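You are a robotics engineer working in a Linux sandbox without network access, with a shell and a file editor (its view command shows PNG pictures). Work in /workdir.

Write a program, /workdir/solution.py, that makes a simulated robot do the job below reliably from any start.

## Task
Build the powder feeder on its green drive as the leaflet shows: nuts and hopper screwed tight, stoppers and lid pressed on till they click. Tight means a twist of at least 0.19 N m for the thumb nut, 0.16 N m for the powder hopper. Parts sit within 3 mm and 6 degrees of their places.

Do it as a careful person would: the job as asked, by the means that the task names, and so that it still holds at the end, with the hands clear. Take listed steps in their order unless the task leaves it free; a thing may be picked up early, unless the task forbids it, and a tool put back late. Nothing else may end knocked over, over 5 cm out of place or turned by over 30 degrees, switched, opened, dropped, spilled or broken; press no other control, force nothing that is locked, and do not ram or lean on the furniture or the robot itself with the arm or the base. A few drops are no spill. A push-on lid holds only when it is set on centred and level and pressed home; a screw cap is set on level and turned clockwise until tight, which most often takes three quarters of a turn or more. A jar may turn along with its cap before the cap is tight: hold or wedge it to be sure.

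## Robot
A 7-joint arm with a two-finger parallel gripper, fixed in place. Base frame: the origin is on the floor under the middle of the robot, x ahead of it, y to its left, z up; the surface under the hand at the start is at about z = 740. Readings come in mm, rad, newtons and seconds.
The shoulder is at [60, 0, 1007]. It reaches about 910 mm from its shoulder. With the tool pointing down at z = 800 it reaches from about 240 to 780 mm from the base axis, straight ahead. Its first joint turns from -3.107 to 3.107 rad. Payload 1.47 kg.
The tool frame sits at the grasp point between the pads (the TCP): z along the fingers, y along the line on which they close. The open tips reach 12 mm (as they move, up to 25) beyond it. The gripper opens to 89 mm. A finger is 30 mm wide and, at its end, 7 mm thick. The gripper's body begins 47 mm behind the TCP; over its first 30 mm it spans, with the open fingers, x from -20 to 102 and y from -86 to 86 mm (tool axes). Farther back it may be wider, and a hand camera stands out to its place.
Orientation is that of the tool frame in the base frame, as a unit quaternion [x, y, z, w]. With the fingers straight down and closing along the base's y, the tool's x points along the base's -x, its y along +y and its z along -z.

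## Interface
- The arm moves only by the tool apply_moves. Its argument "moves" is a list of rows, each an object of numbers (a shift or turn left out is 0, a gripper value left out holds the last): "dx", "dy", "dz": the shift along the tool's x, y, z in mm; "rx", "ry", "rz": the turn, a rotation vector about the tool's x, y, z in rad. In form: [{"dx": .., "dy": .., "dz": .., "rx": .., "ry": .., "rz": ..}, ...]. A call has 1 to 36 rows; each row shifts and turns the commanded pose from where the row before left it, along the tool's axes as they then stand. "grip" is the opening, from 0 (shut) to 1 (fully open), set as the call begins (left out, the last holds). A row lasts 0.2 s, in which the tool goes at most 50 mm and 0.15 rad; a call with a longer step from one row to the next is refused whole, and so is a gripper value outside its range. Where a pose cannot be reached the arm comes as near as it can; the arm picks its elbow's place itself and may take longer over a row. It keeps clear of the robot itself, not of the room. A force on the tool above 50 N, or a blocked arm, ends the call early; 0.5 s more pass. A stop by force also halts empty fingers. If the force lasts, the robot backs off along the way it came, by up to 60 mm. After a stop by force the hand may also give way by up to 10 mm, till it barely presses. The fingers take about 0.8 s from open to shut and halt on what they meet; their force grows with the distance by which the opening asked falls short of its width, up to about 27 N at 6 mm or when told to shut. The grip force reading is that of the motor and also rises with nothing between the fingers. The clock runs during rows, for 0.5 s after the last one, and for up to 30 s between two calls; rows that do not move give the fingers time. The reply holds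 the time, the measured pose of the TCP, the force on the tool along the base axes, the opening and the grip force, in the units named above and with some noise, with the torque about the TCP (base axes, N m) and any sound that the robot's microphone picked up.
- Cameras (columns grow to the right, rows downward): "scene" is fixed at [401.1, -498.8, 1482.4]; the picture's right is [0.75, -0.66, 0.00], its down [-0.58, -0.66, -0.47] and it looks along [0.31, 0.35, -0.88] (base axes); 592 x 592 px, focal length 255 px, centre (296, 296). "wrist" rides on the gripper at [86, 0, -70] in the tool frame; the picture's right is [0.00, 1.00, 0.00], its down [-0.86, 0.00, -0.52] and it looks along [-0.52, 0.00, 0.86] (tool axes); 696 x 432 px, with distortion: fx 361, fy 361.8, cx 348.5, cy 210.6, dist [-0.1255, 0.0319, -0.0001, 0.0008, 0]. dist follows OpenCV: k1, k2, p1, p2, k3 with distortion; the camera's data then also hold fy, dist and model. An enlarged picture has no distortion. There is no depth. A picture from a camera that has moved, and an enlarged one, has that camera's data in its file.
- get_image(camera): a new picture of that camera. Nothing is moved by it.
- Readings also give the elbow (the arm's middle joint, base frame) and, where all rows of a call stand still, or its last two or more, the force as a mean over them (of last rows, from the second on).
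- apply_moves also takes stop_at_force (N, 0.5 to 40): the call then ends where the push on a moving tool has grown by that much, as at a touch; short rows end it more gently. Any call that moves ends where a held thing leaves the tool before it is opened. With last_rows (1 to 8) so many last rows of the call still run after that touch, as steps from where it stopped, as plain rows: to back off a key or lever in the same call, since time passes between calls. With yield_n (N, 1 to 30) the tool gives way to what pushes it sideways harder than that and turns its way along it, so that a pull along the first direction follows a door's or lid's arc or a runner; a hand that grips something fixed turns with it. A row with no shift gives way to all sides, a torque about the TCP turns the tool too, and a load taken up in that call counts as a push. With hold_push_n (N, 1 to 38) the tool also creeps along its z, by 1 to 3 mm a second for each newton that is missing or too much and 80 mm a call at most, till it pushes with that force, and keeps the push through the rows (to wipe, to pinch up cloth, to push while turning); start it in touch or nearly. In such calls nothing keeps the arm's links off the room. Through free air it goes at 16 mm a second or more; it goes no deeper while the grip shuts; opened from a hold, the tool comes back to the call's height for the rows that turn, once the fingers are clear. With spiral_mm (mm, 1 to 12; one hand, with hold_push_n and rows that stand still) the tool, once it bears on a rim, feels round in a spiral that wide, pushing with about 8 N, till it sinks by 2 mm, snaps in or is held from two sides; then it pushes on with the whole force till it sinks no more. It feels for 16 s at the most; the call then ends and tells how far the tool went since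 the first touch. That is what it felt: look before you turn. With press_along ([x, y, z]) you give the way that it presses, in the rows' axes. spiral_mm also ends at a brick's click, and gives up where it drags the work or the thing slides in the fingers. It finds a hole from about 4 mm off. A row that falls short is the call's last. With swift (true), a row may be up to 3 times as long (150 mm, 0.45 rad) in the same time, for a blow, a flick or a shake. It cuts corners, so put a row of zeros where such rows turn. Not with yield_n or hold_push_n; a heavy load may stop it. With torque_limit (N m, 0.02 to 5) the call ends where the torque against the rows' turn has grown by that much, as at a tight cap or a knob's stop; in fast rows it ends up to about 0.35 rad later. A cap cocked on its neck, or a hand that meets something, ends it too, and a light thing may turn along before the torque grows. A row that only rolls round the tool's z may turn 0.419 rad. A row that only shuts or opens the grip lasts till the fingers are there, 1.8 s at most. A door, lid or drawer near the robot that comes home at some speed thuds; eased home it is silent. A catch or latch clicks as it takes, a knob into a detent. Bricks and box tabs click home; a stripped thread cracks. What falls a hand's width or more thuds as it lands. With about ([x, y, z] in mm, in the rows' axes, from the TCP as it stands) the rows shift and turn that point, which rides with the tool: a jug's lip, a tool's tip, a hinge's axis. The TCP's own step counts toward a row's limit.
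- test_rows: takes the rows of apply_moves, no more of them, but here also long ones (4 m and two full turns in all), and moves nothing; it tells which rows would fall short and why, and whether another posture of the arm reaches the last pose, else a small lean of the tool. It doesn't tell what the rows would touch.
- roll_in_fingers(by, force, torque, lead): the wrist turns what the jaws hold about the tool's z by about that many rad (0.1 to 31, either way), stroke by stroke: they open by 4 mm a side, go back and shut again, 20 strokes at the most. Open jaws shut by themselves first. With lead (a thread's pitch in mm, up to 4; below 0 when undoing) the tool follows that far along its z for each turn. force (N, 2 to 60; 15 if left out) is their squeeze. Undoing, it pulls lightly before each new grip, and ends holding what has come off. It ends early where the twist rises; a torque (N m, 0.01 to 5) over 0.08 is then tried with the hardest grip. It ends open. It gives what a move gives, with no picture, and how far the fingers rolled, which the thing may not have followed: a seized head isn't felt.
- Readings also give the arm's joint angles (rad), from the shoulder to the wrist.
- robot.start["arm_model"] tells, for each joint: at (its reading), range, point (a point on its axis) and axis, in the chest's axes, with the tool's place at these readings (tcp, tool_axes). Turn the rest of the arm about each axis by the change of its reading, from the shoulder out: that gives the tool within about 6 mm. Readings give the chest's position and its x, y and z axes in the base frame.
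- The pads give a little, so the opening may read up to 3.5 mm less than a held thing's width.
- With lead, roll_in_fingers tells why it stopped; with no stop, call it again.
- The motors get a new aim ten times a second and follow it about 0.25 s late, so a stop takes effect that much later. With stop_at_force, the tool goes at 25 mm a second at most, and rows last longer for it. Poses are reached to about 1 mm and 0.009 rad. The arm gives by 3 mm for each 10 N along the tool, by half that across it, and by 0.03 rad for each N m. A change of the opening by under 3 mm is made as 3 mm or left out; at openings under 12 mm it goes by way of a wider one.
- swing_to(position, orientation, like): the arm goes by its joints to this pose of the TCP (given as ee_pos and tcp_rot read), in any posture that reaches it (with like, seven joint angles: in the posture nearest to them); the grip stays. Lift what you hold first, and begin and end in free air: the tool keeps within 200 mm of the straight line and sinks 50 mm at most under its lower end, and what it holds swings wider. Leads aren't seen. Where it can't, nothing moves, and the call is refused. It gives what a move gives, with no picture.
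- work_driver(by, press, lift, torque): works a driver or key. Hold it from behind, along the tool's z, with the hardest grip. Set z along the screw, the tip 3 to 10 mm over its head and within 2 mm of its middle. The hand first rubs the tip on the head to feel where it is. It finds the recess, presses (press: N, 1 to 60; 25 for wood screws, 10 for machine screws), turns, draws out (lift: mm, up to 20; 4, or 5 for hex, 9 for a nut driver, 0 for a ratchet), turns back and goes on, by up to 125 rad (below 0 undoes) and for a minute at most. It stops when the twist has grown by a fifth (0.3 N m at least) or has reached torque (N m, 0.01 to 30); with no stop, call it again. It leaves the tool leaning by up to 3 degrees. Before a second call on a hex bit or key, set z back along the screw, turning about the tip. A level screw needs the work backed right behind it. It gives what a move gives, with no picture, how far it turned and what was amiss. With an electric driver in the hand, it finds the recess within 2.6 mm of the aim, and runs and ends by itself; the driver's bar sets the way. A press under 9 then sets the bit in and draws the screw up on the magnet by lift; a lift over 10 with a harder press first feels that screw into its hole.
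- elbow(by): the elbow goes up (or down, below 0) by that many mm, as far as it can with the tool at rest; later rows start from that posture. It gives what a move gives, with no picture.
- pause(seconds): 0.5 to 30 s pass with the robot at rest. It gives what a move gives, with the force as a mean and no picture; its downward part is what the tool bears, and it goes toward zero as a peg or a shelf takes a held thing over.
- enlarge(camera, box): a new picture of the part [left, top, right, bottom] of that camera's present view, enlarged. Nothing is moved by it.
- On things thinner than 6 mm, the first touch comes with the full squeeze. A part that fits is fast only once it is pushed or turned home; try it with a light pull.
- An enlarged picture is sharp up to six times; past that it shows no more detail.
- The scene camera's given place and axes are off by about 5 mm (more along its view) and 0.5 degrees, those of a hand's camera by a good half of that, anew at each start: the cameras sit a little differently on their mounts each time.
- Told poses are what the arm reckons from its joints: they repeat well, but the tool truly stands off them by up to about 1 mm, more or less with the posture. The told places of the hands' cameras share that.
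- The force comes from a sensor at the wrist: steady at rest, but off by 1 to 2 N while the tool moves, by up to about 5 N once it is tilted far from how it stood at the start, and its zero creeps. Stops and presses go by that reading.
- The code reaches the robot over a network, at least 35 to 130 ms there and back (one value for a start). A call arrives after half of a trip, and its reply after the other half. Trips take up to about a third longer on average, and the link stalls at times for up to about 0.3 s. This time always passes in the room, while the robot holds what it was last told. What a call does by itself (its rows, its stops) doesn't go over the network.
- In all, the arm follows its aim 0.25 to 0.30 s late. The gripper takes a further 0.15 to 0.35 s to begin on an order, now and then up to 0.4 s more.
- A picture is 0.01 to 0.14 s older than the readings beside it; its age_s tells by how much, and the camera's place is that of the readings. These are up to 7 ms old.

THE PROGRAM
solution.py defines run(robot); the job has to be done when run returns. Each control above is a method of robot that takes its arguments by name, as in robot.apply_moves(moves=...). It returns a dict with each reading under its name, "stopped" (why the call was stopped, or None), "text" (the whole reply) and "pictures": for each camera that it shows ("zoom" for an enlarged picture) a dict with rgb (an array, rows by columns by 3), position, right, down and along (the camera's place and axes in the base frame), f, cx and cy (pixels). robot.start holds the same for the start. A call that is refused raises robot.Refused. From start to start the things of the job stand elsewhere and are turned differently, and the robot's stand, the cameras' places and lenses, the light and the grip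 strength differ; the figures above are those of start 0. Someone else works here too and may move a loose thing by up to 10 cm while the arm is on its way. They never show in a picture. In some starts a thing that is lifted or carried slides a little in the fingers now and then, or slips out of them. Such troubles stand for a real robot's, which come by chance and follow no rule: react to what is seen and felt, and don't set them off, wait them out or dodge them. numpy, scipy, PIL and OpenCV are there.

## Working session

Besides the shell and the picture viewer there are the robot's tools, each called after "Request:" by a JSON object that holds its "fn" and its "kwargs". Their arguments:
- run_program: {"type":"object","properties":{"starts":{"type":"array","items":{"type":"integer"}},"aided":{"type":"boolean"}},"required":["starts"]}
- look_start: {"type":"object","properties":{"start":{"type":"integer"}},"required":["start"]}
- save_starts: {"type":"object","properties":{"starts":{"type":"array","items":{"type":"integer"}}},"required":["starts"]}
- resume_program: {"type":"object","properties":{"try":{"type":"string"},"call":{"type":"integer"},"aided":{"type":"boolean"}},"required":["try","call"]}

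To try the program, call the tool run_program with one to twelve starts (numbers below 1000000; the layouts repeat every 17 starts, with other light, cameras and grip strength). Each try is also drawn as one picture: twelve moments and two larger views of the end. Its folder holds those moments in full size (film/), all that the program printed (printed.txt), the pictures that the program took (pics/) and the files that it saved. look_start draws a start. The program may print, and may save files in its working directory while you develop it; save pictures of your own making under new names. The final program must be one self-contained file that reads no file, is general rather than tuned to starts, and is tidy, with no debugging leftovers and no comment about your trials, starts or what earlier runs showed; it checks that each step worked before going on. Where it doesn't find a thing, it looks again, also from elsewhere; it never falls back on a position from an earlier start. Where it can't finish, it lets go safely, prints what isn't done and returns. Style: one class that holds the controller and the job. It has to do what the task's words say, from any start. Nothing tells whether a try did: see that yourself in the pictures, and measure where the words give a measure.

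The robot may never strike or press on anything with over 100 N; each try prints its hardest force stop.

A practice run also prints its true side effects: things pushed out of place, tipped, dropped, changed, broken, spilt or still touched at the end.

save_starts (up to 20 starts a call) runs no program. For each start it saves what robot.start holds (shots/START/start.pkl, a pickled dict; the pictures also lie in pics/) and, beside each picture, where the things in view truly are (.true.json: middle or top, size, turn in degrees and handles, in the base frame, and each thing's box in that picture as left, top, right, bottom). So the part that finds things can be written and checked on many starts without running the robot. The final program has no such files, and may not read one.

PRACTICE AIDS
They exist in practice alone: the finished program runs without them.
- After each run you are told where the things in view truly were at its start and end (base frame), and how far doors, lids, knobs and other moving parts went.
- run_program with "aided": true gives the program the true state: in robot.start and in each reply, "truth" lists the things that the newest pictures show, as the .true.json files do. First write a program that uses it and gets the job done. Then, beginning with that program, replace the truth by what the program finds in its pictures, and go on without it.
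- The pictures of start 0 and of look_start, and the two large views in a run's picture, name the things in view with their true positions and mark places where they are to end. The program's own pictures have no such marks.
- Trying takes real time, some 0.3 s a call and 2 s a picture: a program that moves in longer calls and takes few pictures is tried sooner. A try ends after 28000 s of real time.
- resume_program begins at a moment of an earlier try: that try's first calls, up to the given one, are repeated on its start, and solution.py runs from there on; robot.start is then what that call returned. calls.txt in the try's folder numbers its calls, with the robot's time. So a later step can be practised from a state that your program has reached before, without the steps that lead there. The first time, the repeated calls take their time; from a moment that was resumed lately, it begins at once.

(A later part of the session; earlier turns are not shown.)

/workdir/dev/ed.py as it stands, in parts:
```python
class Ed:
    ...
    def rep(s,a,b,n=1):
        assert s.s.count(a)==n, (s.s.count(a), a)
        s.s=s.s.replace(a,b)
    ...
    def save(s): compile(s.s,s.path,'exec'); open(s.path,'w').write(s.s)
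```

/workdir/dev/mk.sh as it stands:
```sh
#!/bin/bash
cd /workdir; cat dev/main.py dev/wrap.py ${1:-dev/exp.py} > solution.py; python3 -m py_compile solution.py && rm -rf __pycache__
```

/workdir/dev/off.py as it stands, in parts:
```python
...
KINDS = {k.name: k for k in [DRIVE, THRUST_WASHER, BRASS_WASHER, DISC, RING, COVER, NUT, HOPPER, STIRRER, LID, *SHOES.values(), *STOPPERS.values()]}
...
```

```bash
cd /workdir && sed -n 1250,1512p dev/main.py; cat dev/wrap.py dev/exp.py dev/off.py dev/ed.py; cat /tmp/a.py
```

```text
        top = (0, 0, kind.height)
        expected[1, 3] = (inverse(grasp.pose) @ thing.pose)[1, 3]
        self.seen = self.seen_in_hand(kind, expected, 1.5 if standing else 4)
        if self.seen is None:
            raise LookupError(f'the {kind.name} does not sit in the fingers as it should')
        self.grip = shift(y=apply(self.seen - expected, top)[1]) @ expected if standing else self.seen
        self.held, self.clicked = thing, False
        thing.misses, thing.failed = [], []
        self.follow([shift(z=self.rise(kind)) @ self.goal], step=8, rest=2)
        return goal

    def plan_place(self, goal):
        place = self.best_place(self.held.kind, self.grip, goal, self.obstacles())
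        if place is None:
            raise LookupError(f'the hand cannot bring the {self.held.kind.name} to its place with this grip')
        return place.pose

    def lower(self, place, force, slack=1.0):
        """Feels its way down to a tool pose, on past chamfers. Gives how far above it the tool stays."""
        left = self.tool()[2, 3] - place[2, 3]
        for _ in range(5):
            before = left
            touched = self.feel_down(left + 2.5, force)
            left = self.tool()[2, 3] - place[2, 3]
            if not touched or left < slack or before - left < 0.7:
                break
        return left

    def hover_over(self, goal, height):
        """The tool's pose at a goal, and its pose with the held part that high over the goal's entry."""
        place = self.plan_place(goal)
        return place, shift(z=goal.entry + height - (place @ self.grip - goal.pose)[2, 3]) @ place

    def put(self, goal):
        """Lowers the held part onto its seat."""
        self.travel(self.hover_over(goal, 14)[1])
        for spiral in (2.5, 2.5, 4, 4):
            self.has_slid()
            place, above = self.hover_over(goal, 3)
            self.note('place', place[:3, 3], heading_of(place[:3, 0]), angle_between(place[:3, 2], -UP), (place @ self.grip - goal.pose)[2, 3])
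            self.settle(above)
            left = self.lower(place, 5)
            if left > 3 and not self.has_slid():
                self.note('blocked', left, (self.tool() @ self.grip - goal.pose)[:3, 3])
                self.follow([], rest=10, hold_push_n=6, spiral_mm=spiral, press_along=(-self.goal[2, :3]).tolist())
                self.goal = self.tool()
                left = self.lower(place, 5)
            self.note('short by', left, (self.tool() @ self.grip - goal.pose)[:3, 3])
            if left <= 3 or (self.tool() @ self.grip - goal.pose)[2, 3] < 2:
                return
            self.follow([shift(z=(above - self.tool())[2, 3] + 6) @ self.goal], step=4, rest=3)
        raise LookupError(f'the {self.held.kind.name} does not go into its place')

    def release(self):
        """Opens the fingers a little and draws them up off the part."""
        thing, self.held = self.held, None
        thing.pose = self.tool() @ self.grip
        self.set_gap(2 * thing.kind.hold[0] + 7)
        self.follow([self.hover(thing, self.goal)], step=10, rest=3)

    def set_down(self, goal):
        """Sets the held part down, by feel, at a goal that is not its seat."""
        thing = self.held
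        self.travel(self.hover_over(goal, 14)[1])
        self.has_slid()
        place, above = self.hover_over(goal, 0)
        self.settle(above)
        self.lower(place, 5)
        self.release()
        thing.pose, thing.upset = goal.pose, tilt_of(goal.pose) > 1

    def free_hand(self):
        """Sets down whatever is held, on the bench or else where it came from, and draws the hand up."""
        self.goal = self.tool()
        if self.held:
            thing, points = self.held, self.obstacles()
            goals = self.resting_places(thing) + [Record(pose=thing.pose, entry=self.rise(thing.kind) - 10)]
            self.set_down(next((goal for goal in goals if self.best_place(thing.kind, self.grip, goal, points)), goals[-1]))
        self.set_gap(min(self.gap() + 8, FULL_GAP))
        self.follow([self.drawn_in(shift(z=50) @ self.goal)], step=15)
        self.raise_elbow()

    def shows_near(self, thing, goal):
        """Looks whether a part that has just left the fingers near its seat has stayed there."""
        if thing.pose is None or thing.misses or thing.failed or np.linalg.norm((thing.pose - goal.pose)[:2, 3]) > 15:
            return False
        thing.pose = goal.pose
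        return self.inspect(thing)

    def fit(self, kind, seat, entry, rest=0.0):
        """Fetches a part and sets it on its seat, which it first meets at the entry's height.

        It comes to rest that high over the seat. Gives the thing.
        """
        thing = next(thing for thing in self.things if thing.kind is kind and not thing.fitted)
        goal, in_doubt = Record(pose=seat @ shift(z=rest), entry=entry), False
        for attempt in range(12):
            try:
                if in_doubt:
                    self.free_hand()
                    if not self.shows_near(thing, goal):
                        self.locate(self.look_round((0, -6, 4)[attempt % 3]))
                    elif is_seated(kind, thing.pose, goal.pose):
                        break
                    in_doubt = False
                if thing.pose is None:
                    thing.upset = True
                    raise LookupError(f'the {kind.name} was not found')
                self.make_room(thing, goal)
                reached = self.pick(thing, [goal] + self.resting_places(thing))
                if reached is not goal:
                    self.set_down(reached)
                    continue
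                self.put(goal)
                self.release()
                thing.upset = True
                height = self.height_over(kind, seat, rest)
                if height > rest + 3.2:
                    raise LookupError(f'the {kind.name} sits too high')
                thing.pose = seat @ shift(z=height)
                break
            except LookupError as mishap:
                print(f'Looking again: {mishap}.')
                self.note('MISHAP', mishap)
                in_doubt = True
        else:
            raise RuntimeError(f'the {kind.name} could not be fitted')
        thing.pose, thing.fitted = seat @ shift(z=(thing.pose - seat)[2, 3] if rest else 0), True
        return thing

    # ------------------------------------------------------------ pressing and screwing

    def press_home(self, thing, seat):
        """Presses a part down with the shut fingertips until it clicks."""
        kind = thing.kind
        top = apply(seat, (0, 0, kind.height))
        poses = [(abs(heading) / 10, shift(*top) @ downward(self.bearing(top) + heading) @ shift(z=-tip_reach(0)))
                 for heading in range(-90, 91, 15)]
        press = self.cheapest(poses, 0, self.obstacles(thing), 30)
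        if press is None:
            raise RuntimeError(f'the fingers cannot get at the {kind.name}')
        pose = press.pose
        self.travel(shift(z=20) @ pose, 0)
        self.settle(shift(z=7) @ pose, 0.8)
        self.feel_down(10, 4)
        for depth in (7.5, 2.5, 2.5):
            if not self.clicked:
                self.follow([shift(z=-depth) @ self.goal], step=1.5, rest=1)
        self.follow([shift(z=30) @ pose], step=10, rest=3)
        if self.height_over(kind, seat, 0) > 1.2 or not self.clicked:
            raise RuntimeError(f'the {kind.name} did not click home')
        thing.pose = seat

    def straddle(self, thing):
        """Sets the open fingers upright round a part on its thread."""
        kind = thing.kind
        pose = (shift(*apply(thing.pose, (0, 0, kind.hold[1] - 3))) @ downward(self.bearing(thing.pose[:3, 3]))
                @ shift(z=-tip_reach(2 * kind.hold[0])))
        if np.linalg.norm((pose - self.tool())[:3, 3]) > 8:
            above = kind.height - kind.hold[1] + 15
            self.travel(shift(z=above) @ pose, self.opening(kind))
            self.feel_down(above, 8, step=4)
        else:
            self.goal = self.tool()
            self.follow(self.crossing(self.goal, pose), step=5)
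        self.settle(pose, 0.6)

    def unwind(self):
        """Rolls the open hand back to the middle of its range, and raises the elbow again."""
        self.goal = self.tool()
        wound = np.degrees(self.state['joint angles'][6])
        self.follow([self.goal @ turn(z=-wound * share) for share in (0.5, 1)], swivel=16)
        self.raise_elbow()

    def raise_elbow(self):
        if abs(self.state['joint angles'][2]) > 0.45:
            self.command('elbow', by=150)
            self.goal = self.tool()

    def screw(self, thing, seat, lead, needed=0.0):
        """Turns a part down its thread till it is tighter than needed or, with no need, nearly down."""
        kind, torque, tight = thing.kind, 0.25 if needed else 0.1, False
        for _ in range(9):
            self.straddle(thing)
            height = self.height_over(kind, seat, (thing.pose - seat)[2, 3])
            thing.pose = seat @ shift(z=height)
            if height < 1.2 and (tight or not needed):
                self.follow([shift(z=kind.height - kind.hold[1] + 20) @ self.goal], step=10)
                return
            if tight:
                raise RuntimeError(f'the {kind.name} jams on its thread')
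            angle = 2 * np.pi * max(height - (0 if needed else 0.8), 0) / lead + (5 if needed else 0)
            self.command('roll_in_fingers', by=min(float(angle), 30), force=15, torque=torque, lead=lead)
            tight = 'rose to the torque' in self.state['text']
            thing.pose = seat @ shift(z=max(height - self.state['fingers rolled'] * lead / (2 * np.pi), 0))
            if needed and height < 0.3:
                torque = max(torque - 0.025, needed + 0.015)
            self.unwind()
        raise RuntimeError(f'the {kind.name} does not get tight')

    # ------------------------------------------------------------ the job

    def build_chamber(self):
        drive = self.drive.pose
        self.fit(THRUST_WASHER, drive @ shift(z=PLATTER_TOP), entry=20)
        self.fit(DISC, drive @ shift(z=PLATTER_TOP + THRUST_WASHER.height), entry=16)
        self.fit(RING, drive, entry=14)
        self.fit(COVER, drive @ shift(NECK_X, 0, RING.height), entry=28)

    def bolt_cover(self):
        """One nut tightened alone would lever the cover up, so the first is only run down at first."""
        seats = [self.drive.pose @ shift(0, y, RING.height + COVER_THICKNESS) for y in (STUD_Y, -STUD_Y)]
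        for seat in seats:
            self.fit(BRASS_WASHER, seat, entry=20)
        nuts = []
        for seat, needed in zip(seats, (0.0, NUT_TORQUE)):
            seat = seat @ shift(z=BRASS_WASHER.height)
            nuts.append((self.fit(NUT, seat, entry=10, rest=6.4), seat))
            self.screw(*nuts[-1], lead=1.0, needed=needed)
        for nut in nuts:
            self.screw(*nut, lead=1.0, needed=NUT_TORQUE)
        cover = self.things[1]
        planned = cover.pose
        if not self.measure(cover) or np.linalg.norm((cover.pose - planned)[:3, 3]) > 2.5:
            cover.pose = planned
        cover.pose[2, 3] = planned[2, 3]

    def plug_cover(self):
        cover = self.things[1].pose
        for colour, hole in SHOE_HOLES.items():
            self.fit(SHOES[colour], cover @ shift(*hole, COVER_THICKNESS - 19), entry=19)
        for colour, hole in STOPPER_HOLES.items():
            seat = cover @ shift(*hole, 0.5)
            self.press_home(self.fit(STOPPERS[colour], seat, entry=8, rest=1.8), seat)

    def mount_hopper(self):
        seat = self.things[1].pose @ shift(z=COVER_THICKNESS + 2)
        self.screw(self.fit(HOPPER, seat, entry=12, rest=3.3), seat, lead=2.0, needed=HOPPER_TORQUE)
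        self.fit(STIRRER, seat @ shift(z=14), entry=84)
        self.press_home(self.fit(LID, seat @ shift(z=88), entry=29, rest=1.3), seat @ shift(z=88))

    def run(self):
        stages = [('finding the kit', self.survey),
                  ('thrust washer, disc, ring and cover', self.build_chamber),
                  ('brass washers and thumb nuts', self.bolt_cover),
                  ('shoes and stoppers', self.plug_cover),
                  ('hopper, stirrer and lid', self.mount_hopper)]
        try:
            while stages:
                stages[0][1]()
                self.note('STAGE', stages.pop(0)[0])
            print('The feeder is built.')
        except (RuntimeError, LookupError, self.robot.Refused) as reason:
            print(f'Stopped: {reason}. Not done: ' + '; '.join(name for name, _ in stages) + '.')
        self.withdraw()

    def withdraw(self):
        self.free_hand()
        self.travel(shift(520, 0, LOOKOUT) @ downward(0, 10), FULL_GAP)


def run(robot):
    FeederBuilder(robot).run()


# ======================= development hooks =======================
import pickle, os, sys, time
np.set_printoptions(precision=2, suppress=True, linewidth=200)
def log(*a):
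    with open('log.txt', 'a') as f: print(*[round(float(x), 2) if isinstance(x, (float, np.floating)) else (np.array(x) if isinstance(x, list) and x and isinstance(x[0], float) else x) for x in a], file=f)
KINDS = {k.name: k for k in [DRIVE, THRUST_WASHER, BRASS_WASHER, DISC, RING, COVER, NUT, HOPPER, STIRRER, LID, *SHOES.values(), *STOPPERS.values()]}
class Spy:
    def __init__(s, robot):
        s.r = robot; s.start = robot.start; s.Refused = robot.Refused; s.n = 0; s.truth = robot.start.get('truth')
    def __getattr__(s, name):
        def call(**kw):
            s.n += 1
            t0 = time.time(); r = getattr(s.r, name)(**kw)
            if time.time() - t0 > 8: log('  (real s', time.time() - t0, ')')
            if r.get('truth'): s.truth = r['truth']
            if name == 'roll_in_fingers' and 'fingers rolled' not in r: log('KEYS', list(r)); r['fingers rolled'] = float(r['text'].split('fingers rolled:')[1].split()[0])
            if 'ee_pos' in r:
                extra = [l for l in r['text'].split('\n') if l.split(':')[0] not in ('time','ee_pos','tcp_rot','wrist_force','moment','finger_gap','finger_force','joint angles','elbow','chest position','chest axes') and not l.startswith('joints allow')]
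                extra = ' | '.join(extra).replace("the force on the tool changed by as much as was asked; the commanded pose now lies on the row's line, as far along as the tool got", 'TOUCH')
                args = {k: (len(v) if k == 'moves' else np.round(v, 2).tolist()) for k, v in kw.items()}
                log(f'  #{s.n}', name if name != 'apply_moves' else '', args, 't', r['time'], r['ee_pos'], 'F', r['wrist_force'], 'Mz', r['moment'][2], 'gap', r['finger_gap'], 'q3/7', r['joint angles'][2], r['joint angles'][6], extra)
            return r
        return call
class Dev(FeederBuilder):
    def note(self, *w):
        log(*w)
        if w[0] == 'STAGE': self.save(w[1].split()[0].strip(','))
        if w[0] == 'MISHAP': self.save(f'mishap{self.robot.n}')
        if w[0] in ('in hand', 'height', 'second', 'inspect') and self.robot.truth:
            T = self.robot.truth; T = T['things'] if isinstance(T, dict) else T
            for t in T:
                if NAMES.get(t['name'], t['name']) == w[1]:
                    log('     true', t['centre'], t['foot_top_z'], 'tilt', t['tilt'], 'yaw', t['yaw'], *(['in tool', apply(inverse(self.tool()), t['centre'])] if self.held else []))
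    drops = {}; dropping = None
    def pick(self, thing, goals):
        self.save(f'pick{self.robot.n}'); log('PICK', thing.kind.name); return super().pick(thing, goals)
    def timed(name):
        def f(self, *a, **k):
            t0 = time.process_time(); r = getattr(FeederBuilder, name)(self, *a, **k)
            if time.process_time() - t0 > 6: log('  (cpu', name, time.process_time() - t0, ')')
            return r
        return f
    best_grasp = timed('best_grasp'); likeliest = timed('likeliest')
    def locate(self, views):
        log('LOCATE', self.lastview, 'upset', [t.kind.name for t in self.things if t.upset and not t.fitted])
        self.save(f'locate{self.robot.n}'); return super().locate(views)
    def put(self, goal):
        name = self.held.kind.name
        if self.drops.get(name):
            self.dropping = self.drops[name].pop(0)
        return super().put(goal)
    def follow(self, poses, **k):
        if self.dropping is None: return super().follow(poses, **k)
        share, self.dropping = self.dropping, None
        cut = max(1, min(int(share * len(poses)), len(poses) - 1)); thing = self.held
        k['rest'] = 0; super().follow(poses[:cut], **k)
        self.held = None; log('FORCED DROP', thing.kind.name, share, self.tool()[:3, 3])
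        super().follow(poses[cut:cut + 2], step=25, grip=min((self.gap() + 14) / FULL_GAP, 1), rest=2)
        super().follow([shift(z=40) @ self.goal], rest=5); super().follow([], grip=0.0, rest=4); self.goal = shift(z=-40) @ self.goal
        thing.pose, thing.upset = self.goal @ self.grip, True
        truths(self, thing.kind.name.split()[-1]) if self.robot.truth else None
        raise LookupError(f'the {thing.kind.name} slipped out of the fingers')
    def keep(self, v):
        self.lastview = f'v{self.robot.n:04d}'
        d = dict(vars(v)); d['slopes'] = {}; d['rgb'] = cv2.imencode('.png', v.rgb)[1]
        d['held'] = self.held and self.held.kind.name; d['grip'] = getattr(self, 'grip', None); d['truth'] = self.robot.truth
        d['things'] = [(t.kind.name, t.pose) for t in self.things]; d['hint'] = getattr(self, 'hint', None)
        pickle.dump(d, open(self.lastview + '.pkl', 'wb')); log('  pic', self.lastview)
        return v
    def view_part(self, kind, pose, margin):
        self.hint = (kind.name, pose); v = super().view_part(kind, pose, margin); self.hint = None
        return v
    def close_view(self, *a, **k): return self.keep(super().close_view(*a, **k))
    def wide_view(self): return self.keep(super().wide_view())
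    def save(self, tag):
        d = {k: v for k, v in vars(self).items() if k not in ('robot', 'state')}
        kinds = [t.kind for t in self.things]
        for t in self.things: t.kind = t.kind.name
        pickle.dump((d, self.robot.n), open(f'state_{tag}.pkl', 'wb'))
        for t, k in zip(self.things, kinds): t.kind = k
        log(f'STATE {tag} after call {self.robot.n}')
    def load(self, path, robot):
        d, n = pickle.load(open(path, 'rb'))
        vars(self).update(d); self.robot = robot; robot.n = n
        for t in self.things: t.kind = KINDS[t.kind]
        self.state = robot.start if 'ee_pos' in robot.start else robot.pause(seconds=0.5)
def resumed(path, robot):
    b = Dev.__new__(Dev); b.load(path, Spy(robot)); return b
NAMES = {'spreader shoe': 'white shoe', 'suction shoe': 'black shoe', 'gas stopper': 'blue stopper', 'outlet stopper': 'red stopper'}
def get(b, k, i=0): return [t for t in b.things if t.kind is k][i]

def truths(b, *names):
    b.wide_view(); T = b.robot.truth; T = T['things'] if isinstance(T, dict) else T
    for t in T or ():
        if any(n in t['name'] for n in names): log('TRUE', t['name'], t['centre'], 'tilt', t['tilt'], 'yaw', t['yaw'])
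def run(robot):
    b = Dev(Spy(robot))
    try: b.run()
    except Exception:
        import traceback; log(traceback.format_exc()); print(traceback.format_exc()[-600:])
    b.robot.get_image(camera='scene'); b.wide_view()
"""offline helpers"""
import sys, pickle, glob
sys.path.insert(0,'/workdir/dev')
from main import *
import main
np.set_printoptions(precision=2, suppress=True, linewidth=200)
KINDS = {k.name: k for k in [DRIVE, THRUST_WASHER, BRASS_WASHER, DISC, RING, COVER, NUT, HOPPER, STIRRER, LID, *SHOES.values(), *STOPPERS.values()]}
def V(run, n, mount=None):
    f = n if isinstance(n, str) else glob.glob(f'/workdir/runs/{run:03d}_start*/v{n:04d}.pkl')[0] if isinstance(run,int) else f'/workdir/runs/{run}/v{n:04d}.pkl'
    v = Record(**pickle.load(open(f,'rb')))
    if v.rgb.ndim < 3: v.rgb = cv2.imdecode(v.rgb, 1)
    if mount is not None: v.pose = v.told @ nudge(mount)
    return v
def draw(v, items=(), gain=1.0, s=1):
    im = np.clip(v.rgb.astype(float)*gain,0,255).astype(np.uint8)
    if s != 1: im = cv2.resize(im, None, fx=s, fy=s, interpolation=cv2.INTER_CUBIC)
    for i,(k,p) in enumerate(items):
        _, px, _ = shown_edges(v,k,p)
        for u in px: cv2.circle(im, tuple(np.round(((u+.5)*s-.5)*16).astype(int)), 12, [(255,0,0),(0,255,0),(0,255,255)][i%3], -1, cv2.LINE_AA, 4)
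    return im
def sheet(ims, cols=2, name='a', size=(696,434)):
    ims = [cv2.resize(i, size, interpolation=cv2.INTER_AREA) if size else i for i in ims]
    while len(ims)%cols: ims.append(ims[0]*0)
    cv2.imwrite(f'/workdir/pics/{name}.png', np.vstack([np.hstack(ims[i:i+cols]) for i in range(0,len(ims),cols)])[...,::-1])
def crop(v,items,gain=1,s=2):
    k,p=items[0]
    im=draw(v,items,gain,s=s); px=project(v,apply(p,k.shell))*s; c=(px.min(0)+px.max(0))/2; h=max(np.ptp(px,axis=0))/2+15
    return cv2.getRectSubPix(im,(int(2*h),int(2*h)),tuple(c))
class Ed:
    def __init__(s, path='/workdir/dev/main.py'): s.path=path; s.s=open(path).read()
    def rep(s,a,b,n=1):
        assert s.s.count(a)==n, (s.s.count(a), a)
        s.s=s.s.replace(a,b)
    def between(s,a,b,new):
        assert s.s.count(a)==1, (s.s.count(a), a)
        i=s.s.index(a); j=s.s.index(b,i); s.s=s.s[:i]+new+s.s[j:]
    def save(s): compile(s.s,s.path,'exec'); open(s.path,'w').write(s.s)
from off import *
import time
for r,ns,k,true in (('023_start102',range(346,357,2),HOPPER,(647,-123)),('024_start128',range(98,109,2),COVER,(669,-74))):
    views=[add_tones(V(r,n)) for n in ns]
    t0=time.time(); f=[]
    for w,h in [(WITHIN_REACH, np.arange(0, 41, 4)),(((540,760),(-220,60)), np.arange(44,105,4))]:
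        for lying in (False,True) if k.lies else (False,): f+=sightings(views,k,w,BENCH+h,lying)
    f.sort(key=lambda a:-a[0]); print(time.time()-t0,len(f)); shown=[]
    for s,p in f:
        m=middle_of(k,p)
        if all(np.linalg.norm(m-q)>25 for q in shown): shown.append(m); print(round(s,2),m,round(tilt_of(p)),round(heading_of(p[:3,2 if tilt_of(p)>1 else 0])))
        if len(shown)>5: break
```

```bash
cd /workdir && cat > /tmp/e.py <<'E'
from ed import Ed
e=Ed()
e.rep("stands=section[section[:, 1] < 1.5, 0].max(initial=0) > height / 6, lies=height > radius)",
"stands=shell[shell[:, 2] < 1.5, 0].max() > height / 6, lies=height > shell[:, 0].max())")
e.save()
E
dev/py /tmp/e.py; cat > /tmp/b.py <<'E'
from off import *
for k in KINDS.values(): print(k.name,k.stands,k.lies,round(k.size),k.radius,k.height)
E
dev/py /tmp/b.py; dev/mk.sh
```

```text
drive True False 195 41.0 23.6
white thrust washer True False 32 15.95 4.0
brass washer True False 18 9.0 4.0
metering disc True False 76 37.3 14.85
chamber ring True False 101 49.0 26.0
chamber cover True False 200 15.0 24.0
thumb nut True True 30 12.4 17.0
powder hopper True True 110 26.95 96.0
stirrer False True 103 5.9 102.0
hopper lid True True 68 29.8 34.0
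black shoe False True 39 9.0 35.0
white shoe False True 39 9.0 35.0
red stopper False True 31 6.9 28.0
blue stopper False True 31 6.9 28.0
```

Request:
{"fn": "run_program", "kwargs": {"starts": [135,136,137,140], "aided": true}}

```text
start 135: the program ran to its end; ended at 91 s after 31 calls; force stops 0; side effects: none; picture: runs/025_start135/film.png
truly, at the start (base frame, mm): white thrust washer middle [712.0, 85.0, 771.0], turned 90.0 degrees; metering disc middle [779.0, -374.0, 748.0], turned 88.0 degrees; chamber ring middle [774.0, -209.0, 753.0], turned 62.0 degrees; chamber cover middle [576.0, -273.0, 752.0], turned -61.0 degrees; brass washer middle [660.0, 80.0, 771.0], turned 90.0 degrees; brass washer middle [660.0, 130.0, 771.0], turned 90.0 degrees; spreader shoe middle [608.0, 80.0, 760.0], turned 90.0 degrees; suction shoe middle [608.0, 130.0, 760.0], turned 90.0 degrees; stirrer middle [785.0, 120.0, 795.0], turned 90.0 degrees; thumb nut middle [685.0, 185.0, 770.0], turned 92.0 degrees; thumb nut middle [684.0, 230.0, 770.0], turned 111.0 degrees; gas stopper middle [608.0, 180.0, 768.0], turned 90.0 degrees; outlet stopper middle [608.0, 230.0, 768.0], turned 90.0 degrees; powder hopper middle [684.0, -438.0, 788.0], turned -80.0 degrees; hopper lid middle [796.0, 198.0, 757.0], turned 74.0 degrees
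truly, at the end (base frame, mm): metering disc middle [779.0, -374.0, 748.0], turned 88.0 degrees; chamber ring middle [774.0, -209.0, 753.0], turned 62.0 degrees; chamber cover middle [576.0, -273.0, 752.0], turned -61.0 degrees; spreader shoe middle [608.0, 80.0, 760.0], turned 90.0 degrees; thumb nut middle [685.0, 185.0, 770.0], turned 92.0 degrees; thumb nut middle [684.0, 230.0, 770.0], turned 111.0 degrees; powder hopper middle [684.0, -438.0, 788.0], turned -80.0 degrees; hopper lid middle [796.0, 198.0, 757.0], turned 74.0 degrees; feeder leaflet middle [959.0, -114.0, 873.0], turned -89.0 degrees
   self.fit(THRUST_WASHER, drive @ shift(z=PLATTER_TOP), entry=20)
    ~~~~~~~~^^^^^^^^^^^^^^^^^^^^^^^^^^^^^^^^^^^^^^^^^^^^^^^^^^^^^^^
  File "solution.py", line 1359, in fit
    reached = self.pick(thing, [goal] + self.resting_places(thing))
                                        ~~~~~~~~~~~~~~~~~~~^^^^^^^
  File "solution.py", line 1197, in resting_places
    poses = [shift(*spot) @ turn(z=heading_of(self.drive.pose[:3, 0]))] * kind.stands
            ~~~~~~~~~~~~~~~~~~~~~~~~~~~~~~~~~~~~~~~~~~~~~~~~~~~~~~~~~~~~^~~~~~~~~~~~~
TypeError: can't multiply sequence by non-int of type 'numpy.bool'

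start 136: the program ran to its end; ended at 92 s after 31 calls; force stops 0; side effects: none; picture: runs/025_start136/film.png
truly, at the start (base frame, mm): white thrust washer middle [712.0, 85.0, 771.0], turned 90.0 degrees; metering disc middle [776.0, -376.0, 748.0], turned 104.0 degrees; chamber ring middle [716.0, -252.0, 753.0], turned 110.0 degrees; chamber cover middle [575.0, -285.0, 752.0], turned -81.0 degrees; brass washer middle [660.0, 80.0, 771.0], turned 90.0 degrees; brass washer middle [660.0, 130.0, 771.0], turned 90.0 degrees; spreader shoe middle [608.0, 80.0, 760.0], turned 90.0 degrees; suction shoe middle [608.0, 130.0, 760.0], turned 90.0 degrees; stirrer middle [785.0, 120.0, 795.0], turned 90.0 degrees; thumb nut middle [702.0, 187.0, 770.0], turned 90.0 degrees; thumb nut middle [655.0, 199.0, 770.0], turned 98.0 degrees; gas stopper middle [608.0, 180.0, 768.0], turned 90.0 degrees; outlet stopper middle [608.0, 230.0, 768.0], turned 90.0 degrees; powder hopper middle [550.0, -454.0, 788.0], turned -87.0 degrees; hopper lid middle [891.0, 184.0, 757.0], turned 69.0 degrees
truly, at the end (base frame, mm): metering disc middle [776.0, -376.0, 748.0], turned 104.0 degrees; chamber ring middle [716.0, -252.0, 753.0], turned 110.0 degrees; chamber cover middle [575.0, -285.0, 752.0], turned -81.0 degrees; spreader shoe middle [608.0, 80.0, 760.0], turned 90.0 degrees; suction shoe middle [608.0, 130.0, 760.0], turned 90.0 degrees; thumb nut middle [655.0, 199.0, 770.0], turned 98.0 degrees; powder hopper middle [550.0, -454.0, 788.0], turned -87.0 degrees; hopper lid middle [891.0, 184.0, 757.0], turned 69.0 degrees; feeder leaflet middle [963.0, -111.0, 873.0], turned -86.0 degrees
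   self.fit(THRUST_WASHER, drive @ shift(z=PLATTER_TOP), entry=20)
    ~~~~~~~~^^^^^^^^^^^^^^^^^^^^^^^^^^^^^^^^^^^^^^^^^^^^^^^^^^^^^^^
  File "solution.py", line 1359, in fit
    reached = self.pick(thing, [goal] + self.resting_places(thing))
                                        ~~~~~~~~~~~~~~~~~~~^^^^^^^
  File "solution.py", line 1197, in resting_places
    poses = [shift(*spot) @ turn(z=heading_of(self.drive.pose[:3, 0]))] * kind.stands
            ~~~~~~~~~~~~~~~~~~~~~~~~~~~~~~~~~~~~~~~~~~~~~~~~~~~~~~~~~~~~^~~~~~~~~~~~~
TypeError: can't multiply sequence by non-int of type 'numpy.bool'

start 137: the program ran to its end; ended at 90 s after 31 calls; force stops 0; side effects: none; picture: runs/025_start137/film.png
truly, at the start (base frame, mm): white thrust washer middle [712.0, 85.0, 771.0], turned 90.0 degrees; metering disc middle [794.0, -360.0, 748.0], turned 89.0 degrees; chamber ring middle [770.0, -255.0, 753.0], turned 90.0 degrees; chamber cover middle [642.0, -271.0, 752.0], turned -83.0 degrees; brass washer middle [660.0, 80.0, 771.0], turned 90.0 degrees; brass washer middle [660.0, 130.0, 771.0], turned 90.0 degrees; spreader shoe middle [608.0, 80.0, 760.0], turned 90.0 degrees; suction shoe middle [608.0, 130.0, 760.0], turned 90.0 degrees; stirrer middle [785.0, 120.0, 795.0], turned 90.0 degrees; thumb nut middle [680.0, 181.0, 770.0], turned 91.0 degrees; thumb nut middle [660.0, 230.0, 770.0], turned 90.0 degrees; gas stopper middle [608.0, 180.0, 768.0], turned 90.0 degrees; outlet stopper middle [608.0, 230.0, 768.0], turned 90.0 degrees; powder hopper middle [525.0, -309.0, 788.0], turned -65.0 degrees; hopper lid middle [890.0, 183.0, 757.0], turned 60.0 degrees
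truly, at the end (base frame, mm): metering disc middle [794.0, -360.0, 748.0], turned 89.0 degrees; chamber ring middle [770.0, -255.0, 753.0], turned 90.0 degrees; chamber cover middle [642.0, -271.0, 752.0], turned -83.0 degrees; thumb nut middle [680.0, 181.0, 770.0], turned 91.0 degrees; thumb nut middle [660.0, 230.0, 770.0], turned 90.0 degrees; powder hopper middle [525.0, -309.0, 788.0], turned -65.0 degrees; feeder leaflet middle [961.0, -193.0, 873.0], turned -85.0 degrees
   self.fit(THRUST_WASHER, drive @ shift(z=PLATTER_TOP), entry=20)
    ~~~~~~~~^^^^^^^^^^^^^^^^^^^^^^^^^^^^^^^^^^^^^^^^^^^^^^^^^^^^^^^
  File "solution.py", line 1359, in fit
    reached = self.pick(thing, [goal] + self.resting_places(thing))
                                        ~~~~~~~~~~~~~~~~~~~^^^^^^^
  File "solution.py", line 1197, in resting_places
    poses = [shift(*spot) @ turn(z=heading_of(self.drive.pose[:3, 0]))] * kind.stands
            ~~~~~~~~~~~~~~~~~~~~~~~~~~~~~~~~~~~~~~~~~~~~~~~~~~~~~~~~~~~~^~~~~~~~~~~~~
TypeError: can't multiply sequence by non-int of type 'numpy.bool'

start 140: the program ran to its end; ended at 92 s after 31 calls; force stops 0; side effects: none; picture: runs/025_start140/film.png
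truly, at the start (base frame, mm): white thrust washer middle [712.0, 85.0, 771.0], turned 90.0 degrees; metering disc middle [791.0, -412.0, 748.0], turned 90.0 degrees; chamber ring middle [756.0, -239.0, 753.0], turned 65.0 degrees; chamber cover middle [545.0, -253.0, 752.0], turned -59.0 degrees; brass washer middle [660.0, 80.0, 771.0], turned 90.0 degrees; brass washer middle [660.0, 130.0, 771.0], turned 90.0 degrees; spreader shoe middle [608.0, 80.0, 760.0], turned 90.0 degrees; suction shoe middle [608.0, 130.0, 760.0], turned 90.0 degrees; stirrer middle [785.0, 120.0, 795.0], turned 90.0 degrees; thumb nut middle [698.0, 185.0, 770.0], turned 103.0 degrees; thumb nut middle [650.0, 167.0, 770.0], turned 93.0 degrees; gas stopper middle [608.0, 180.0, 768.0], turned 90.0 degrees; outlet stopper middle [608.0, 230.0, 768.0], turned 90.0 degrees; powder hopper middle [680.0, -369.0, 788.0], turned -73.0 degrees; hopper lid middle [803.0, 230.0, 757.0], turned 70.0 degrees
truly, at the end (base frame, mm): metering disc middle [791.0, -412.0, 748.0], turned 90.0 degrees; chamber ring middle [756.0, -239.0, 753.0], turned 65.0 degrees; chamber cover middle [545.0, -253.0, 752.0], turned -59.0 degrees; stirrer middle [785.0, 120.0, 795.0], turned 90.0 degrees; thumb nut middle [650.0, 167.0, 770.0], turned 93.0 degrees; powder hopper middle [680.0, -369.0, 788.0], turned -73.0 degrees; hopper lid middle [803.0, 230.0, 757.0], turned 70.0 degrees; feeder leaflet middle [963.0, -84.0, 873.0], turned -92.0 degrees
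   self.fit(THRUST_WASHER, drive @ shift(z=PLATTER_TOP), entry=20)
    ~~~~~~~~^^^^^^^^^^^^^^^^^^^^^^^^^^^^^^^^^^^^^^^^^^^^^^^^^^^^^^^
  File "solution.py", line 1359, in fit
    reached = self.pick(thing, [goal] + self.resting_places(thing))
                                        ~~~~~~~~~~~~~~~~~~~^^^^^^^
  File "solution.py", line 1197, in resting_places
    poses = [shift(*spot) @ turn(z=heading_of(self.drive.pose[:3, 0]))] * kind.stands
            ~~~~~~~~~~~~~~~~~~~~~~~~~~~~~~~~~~~~~~~~~~~~~~~~~~~~~~~~~~~~^~~~~~~~~~~~~
TypeError: can't multiply sequence by non-int of type 'numpy.bool'
```

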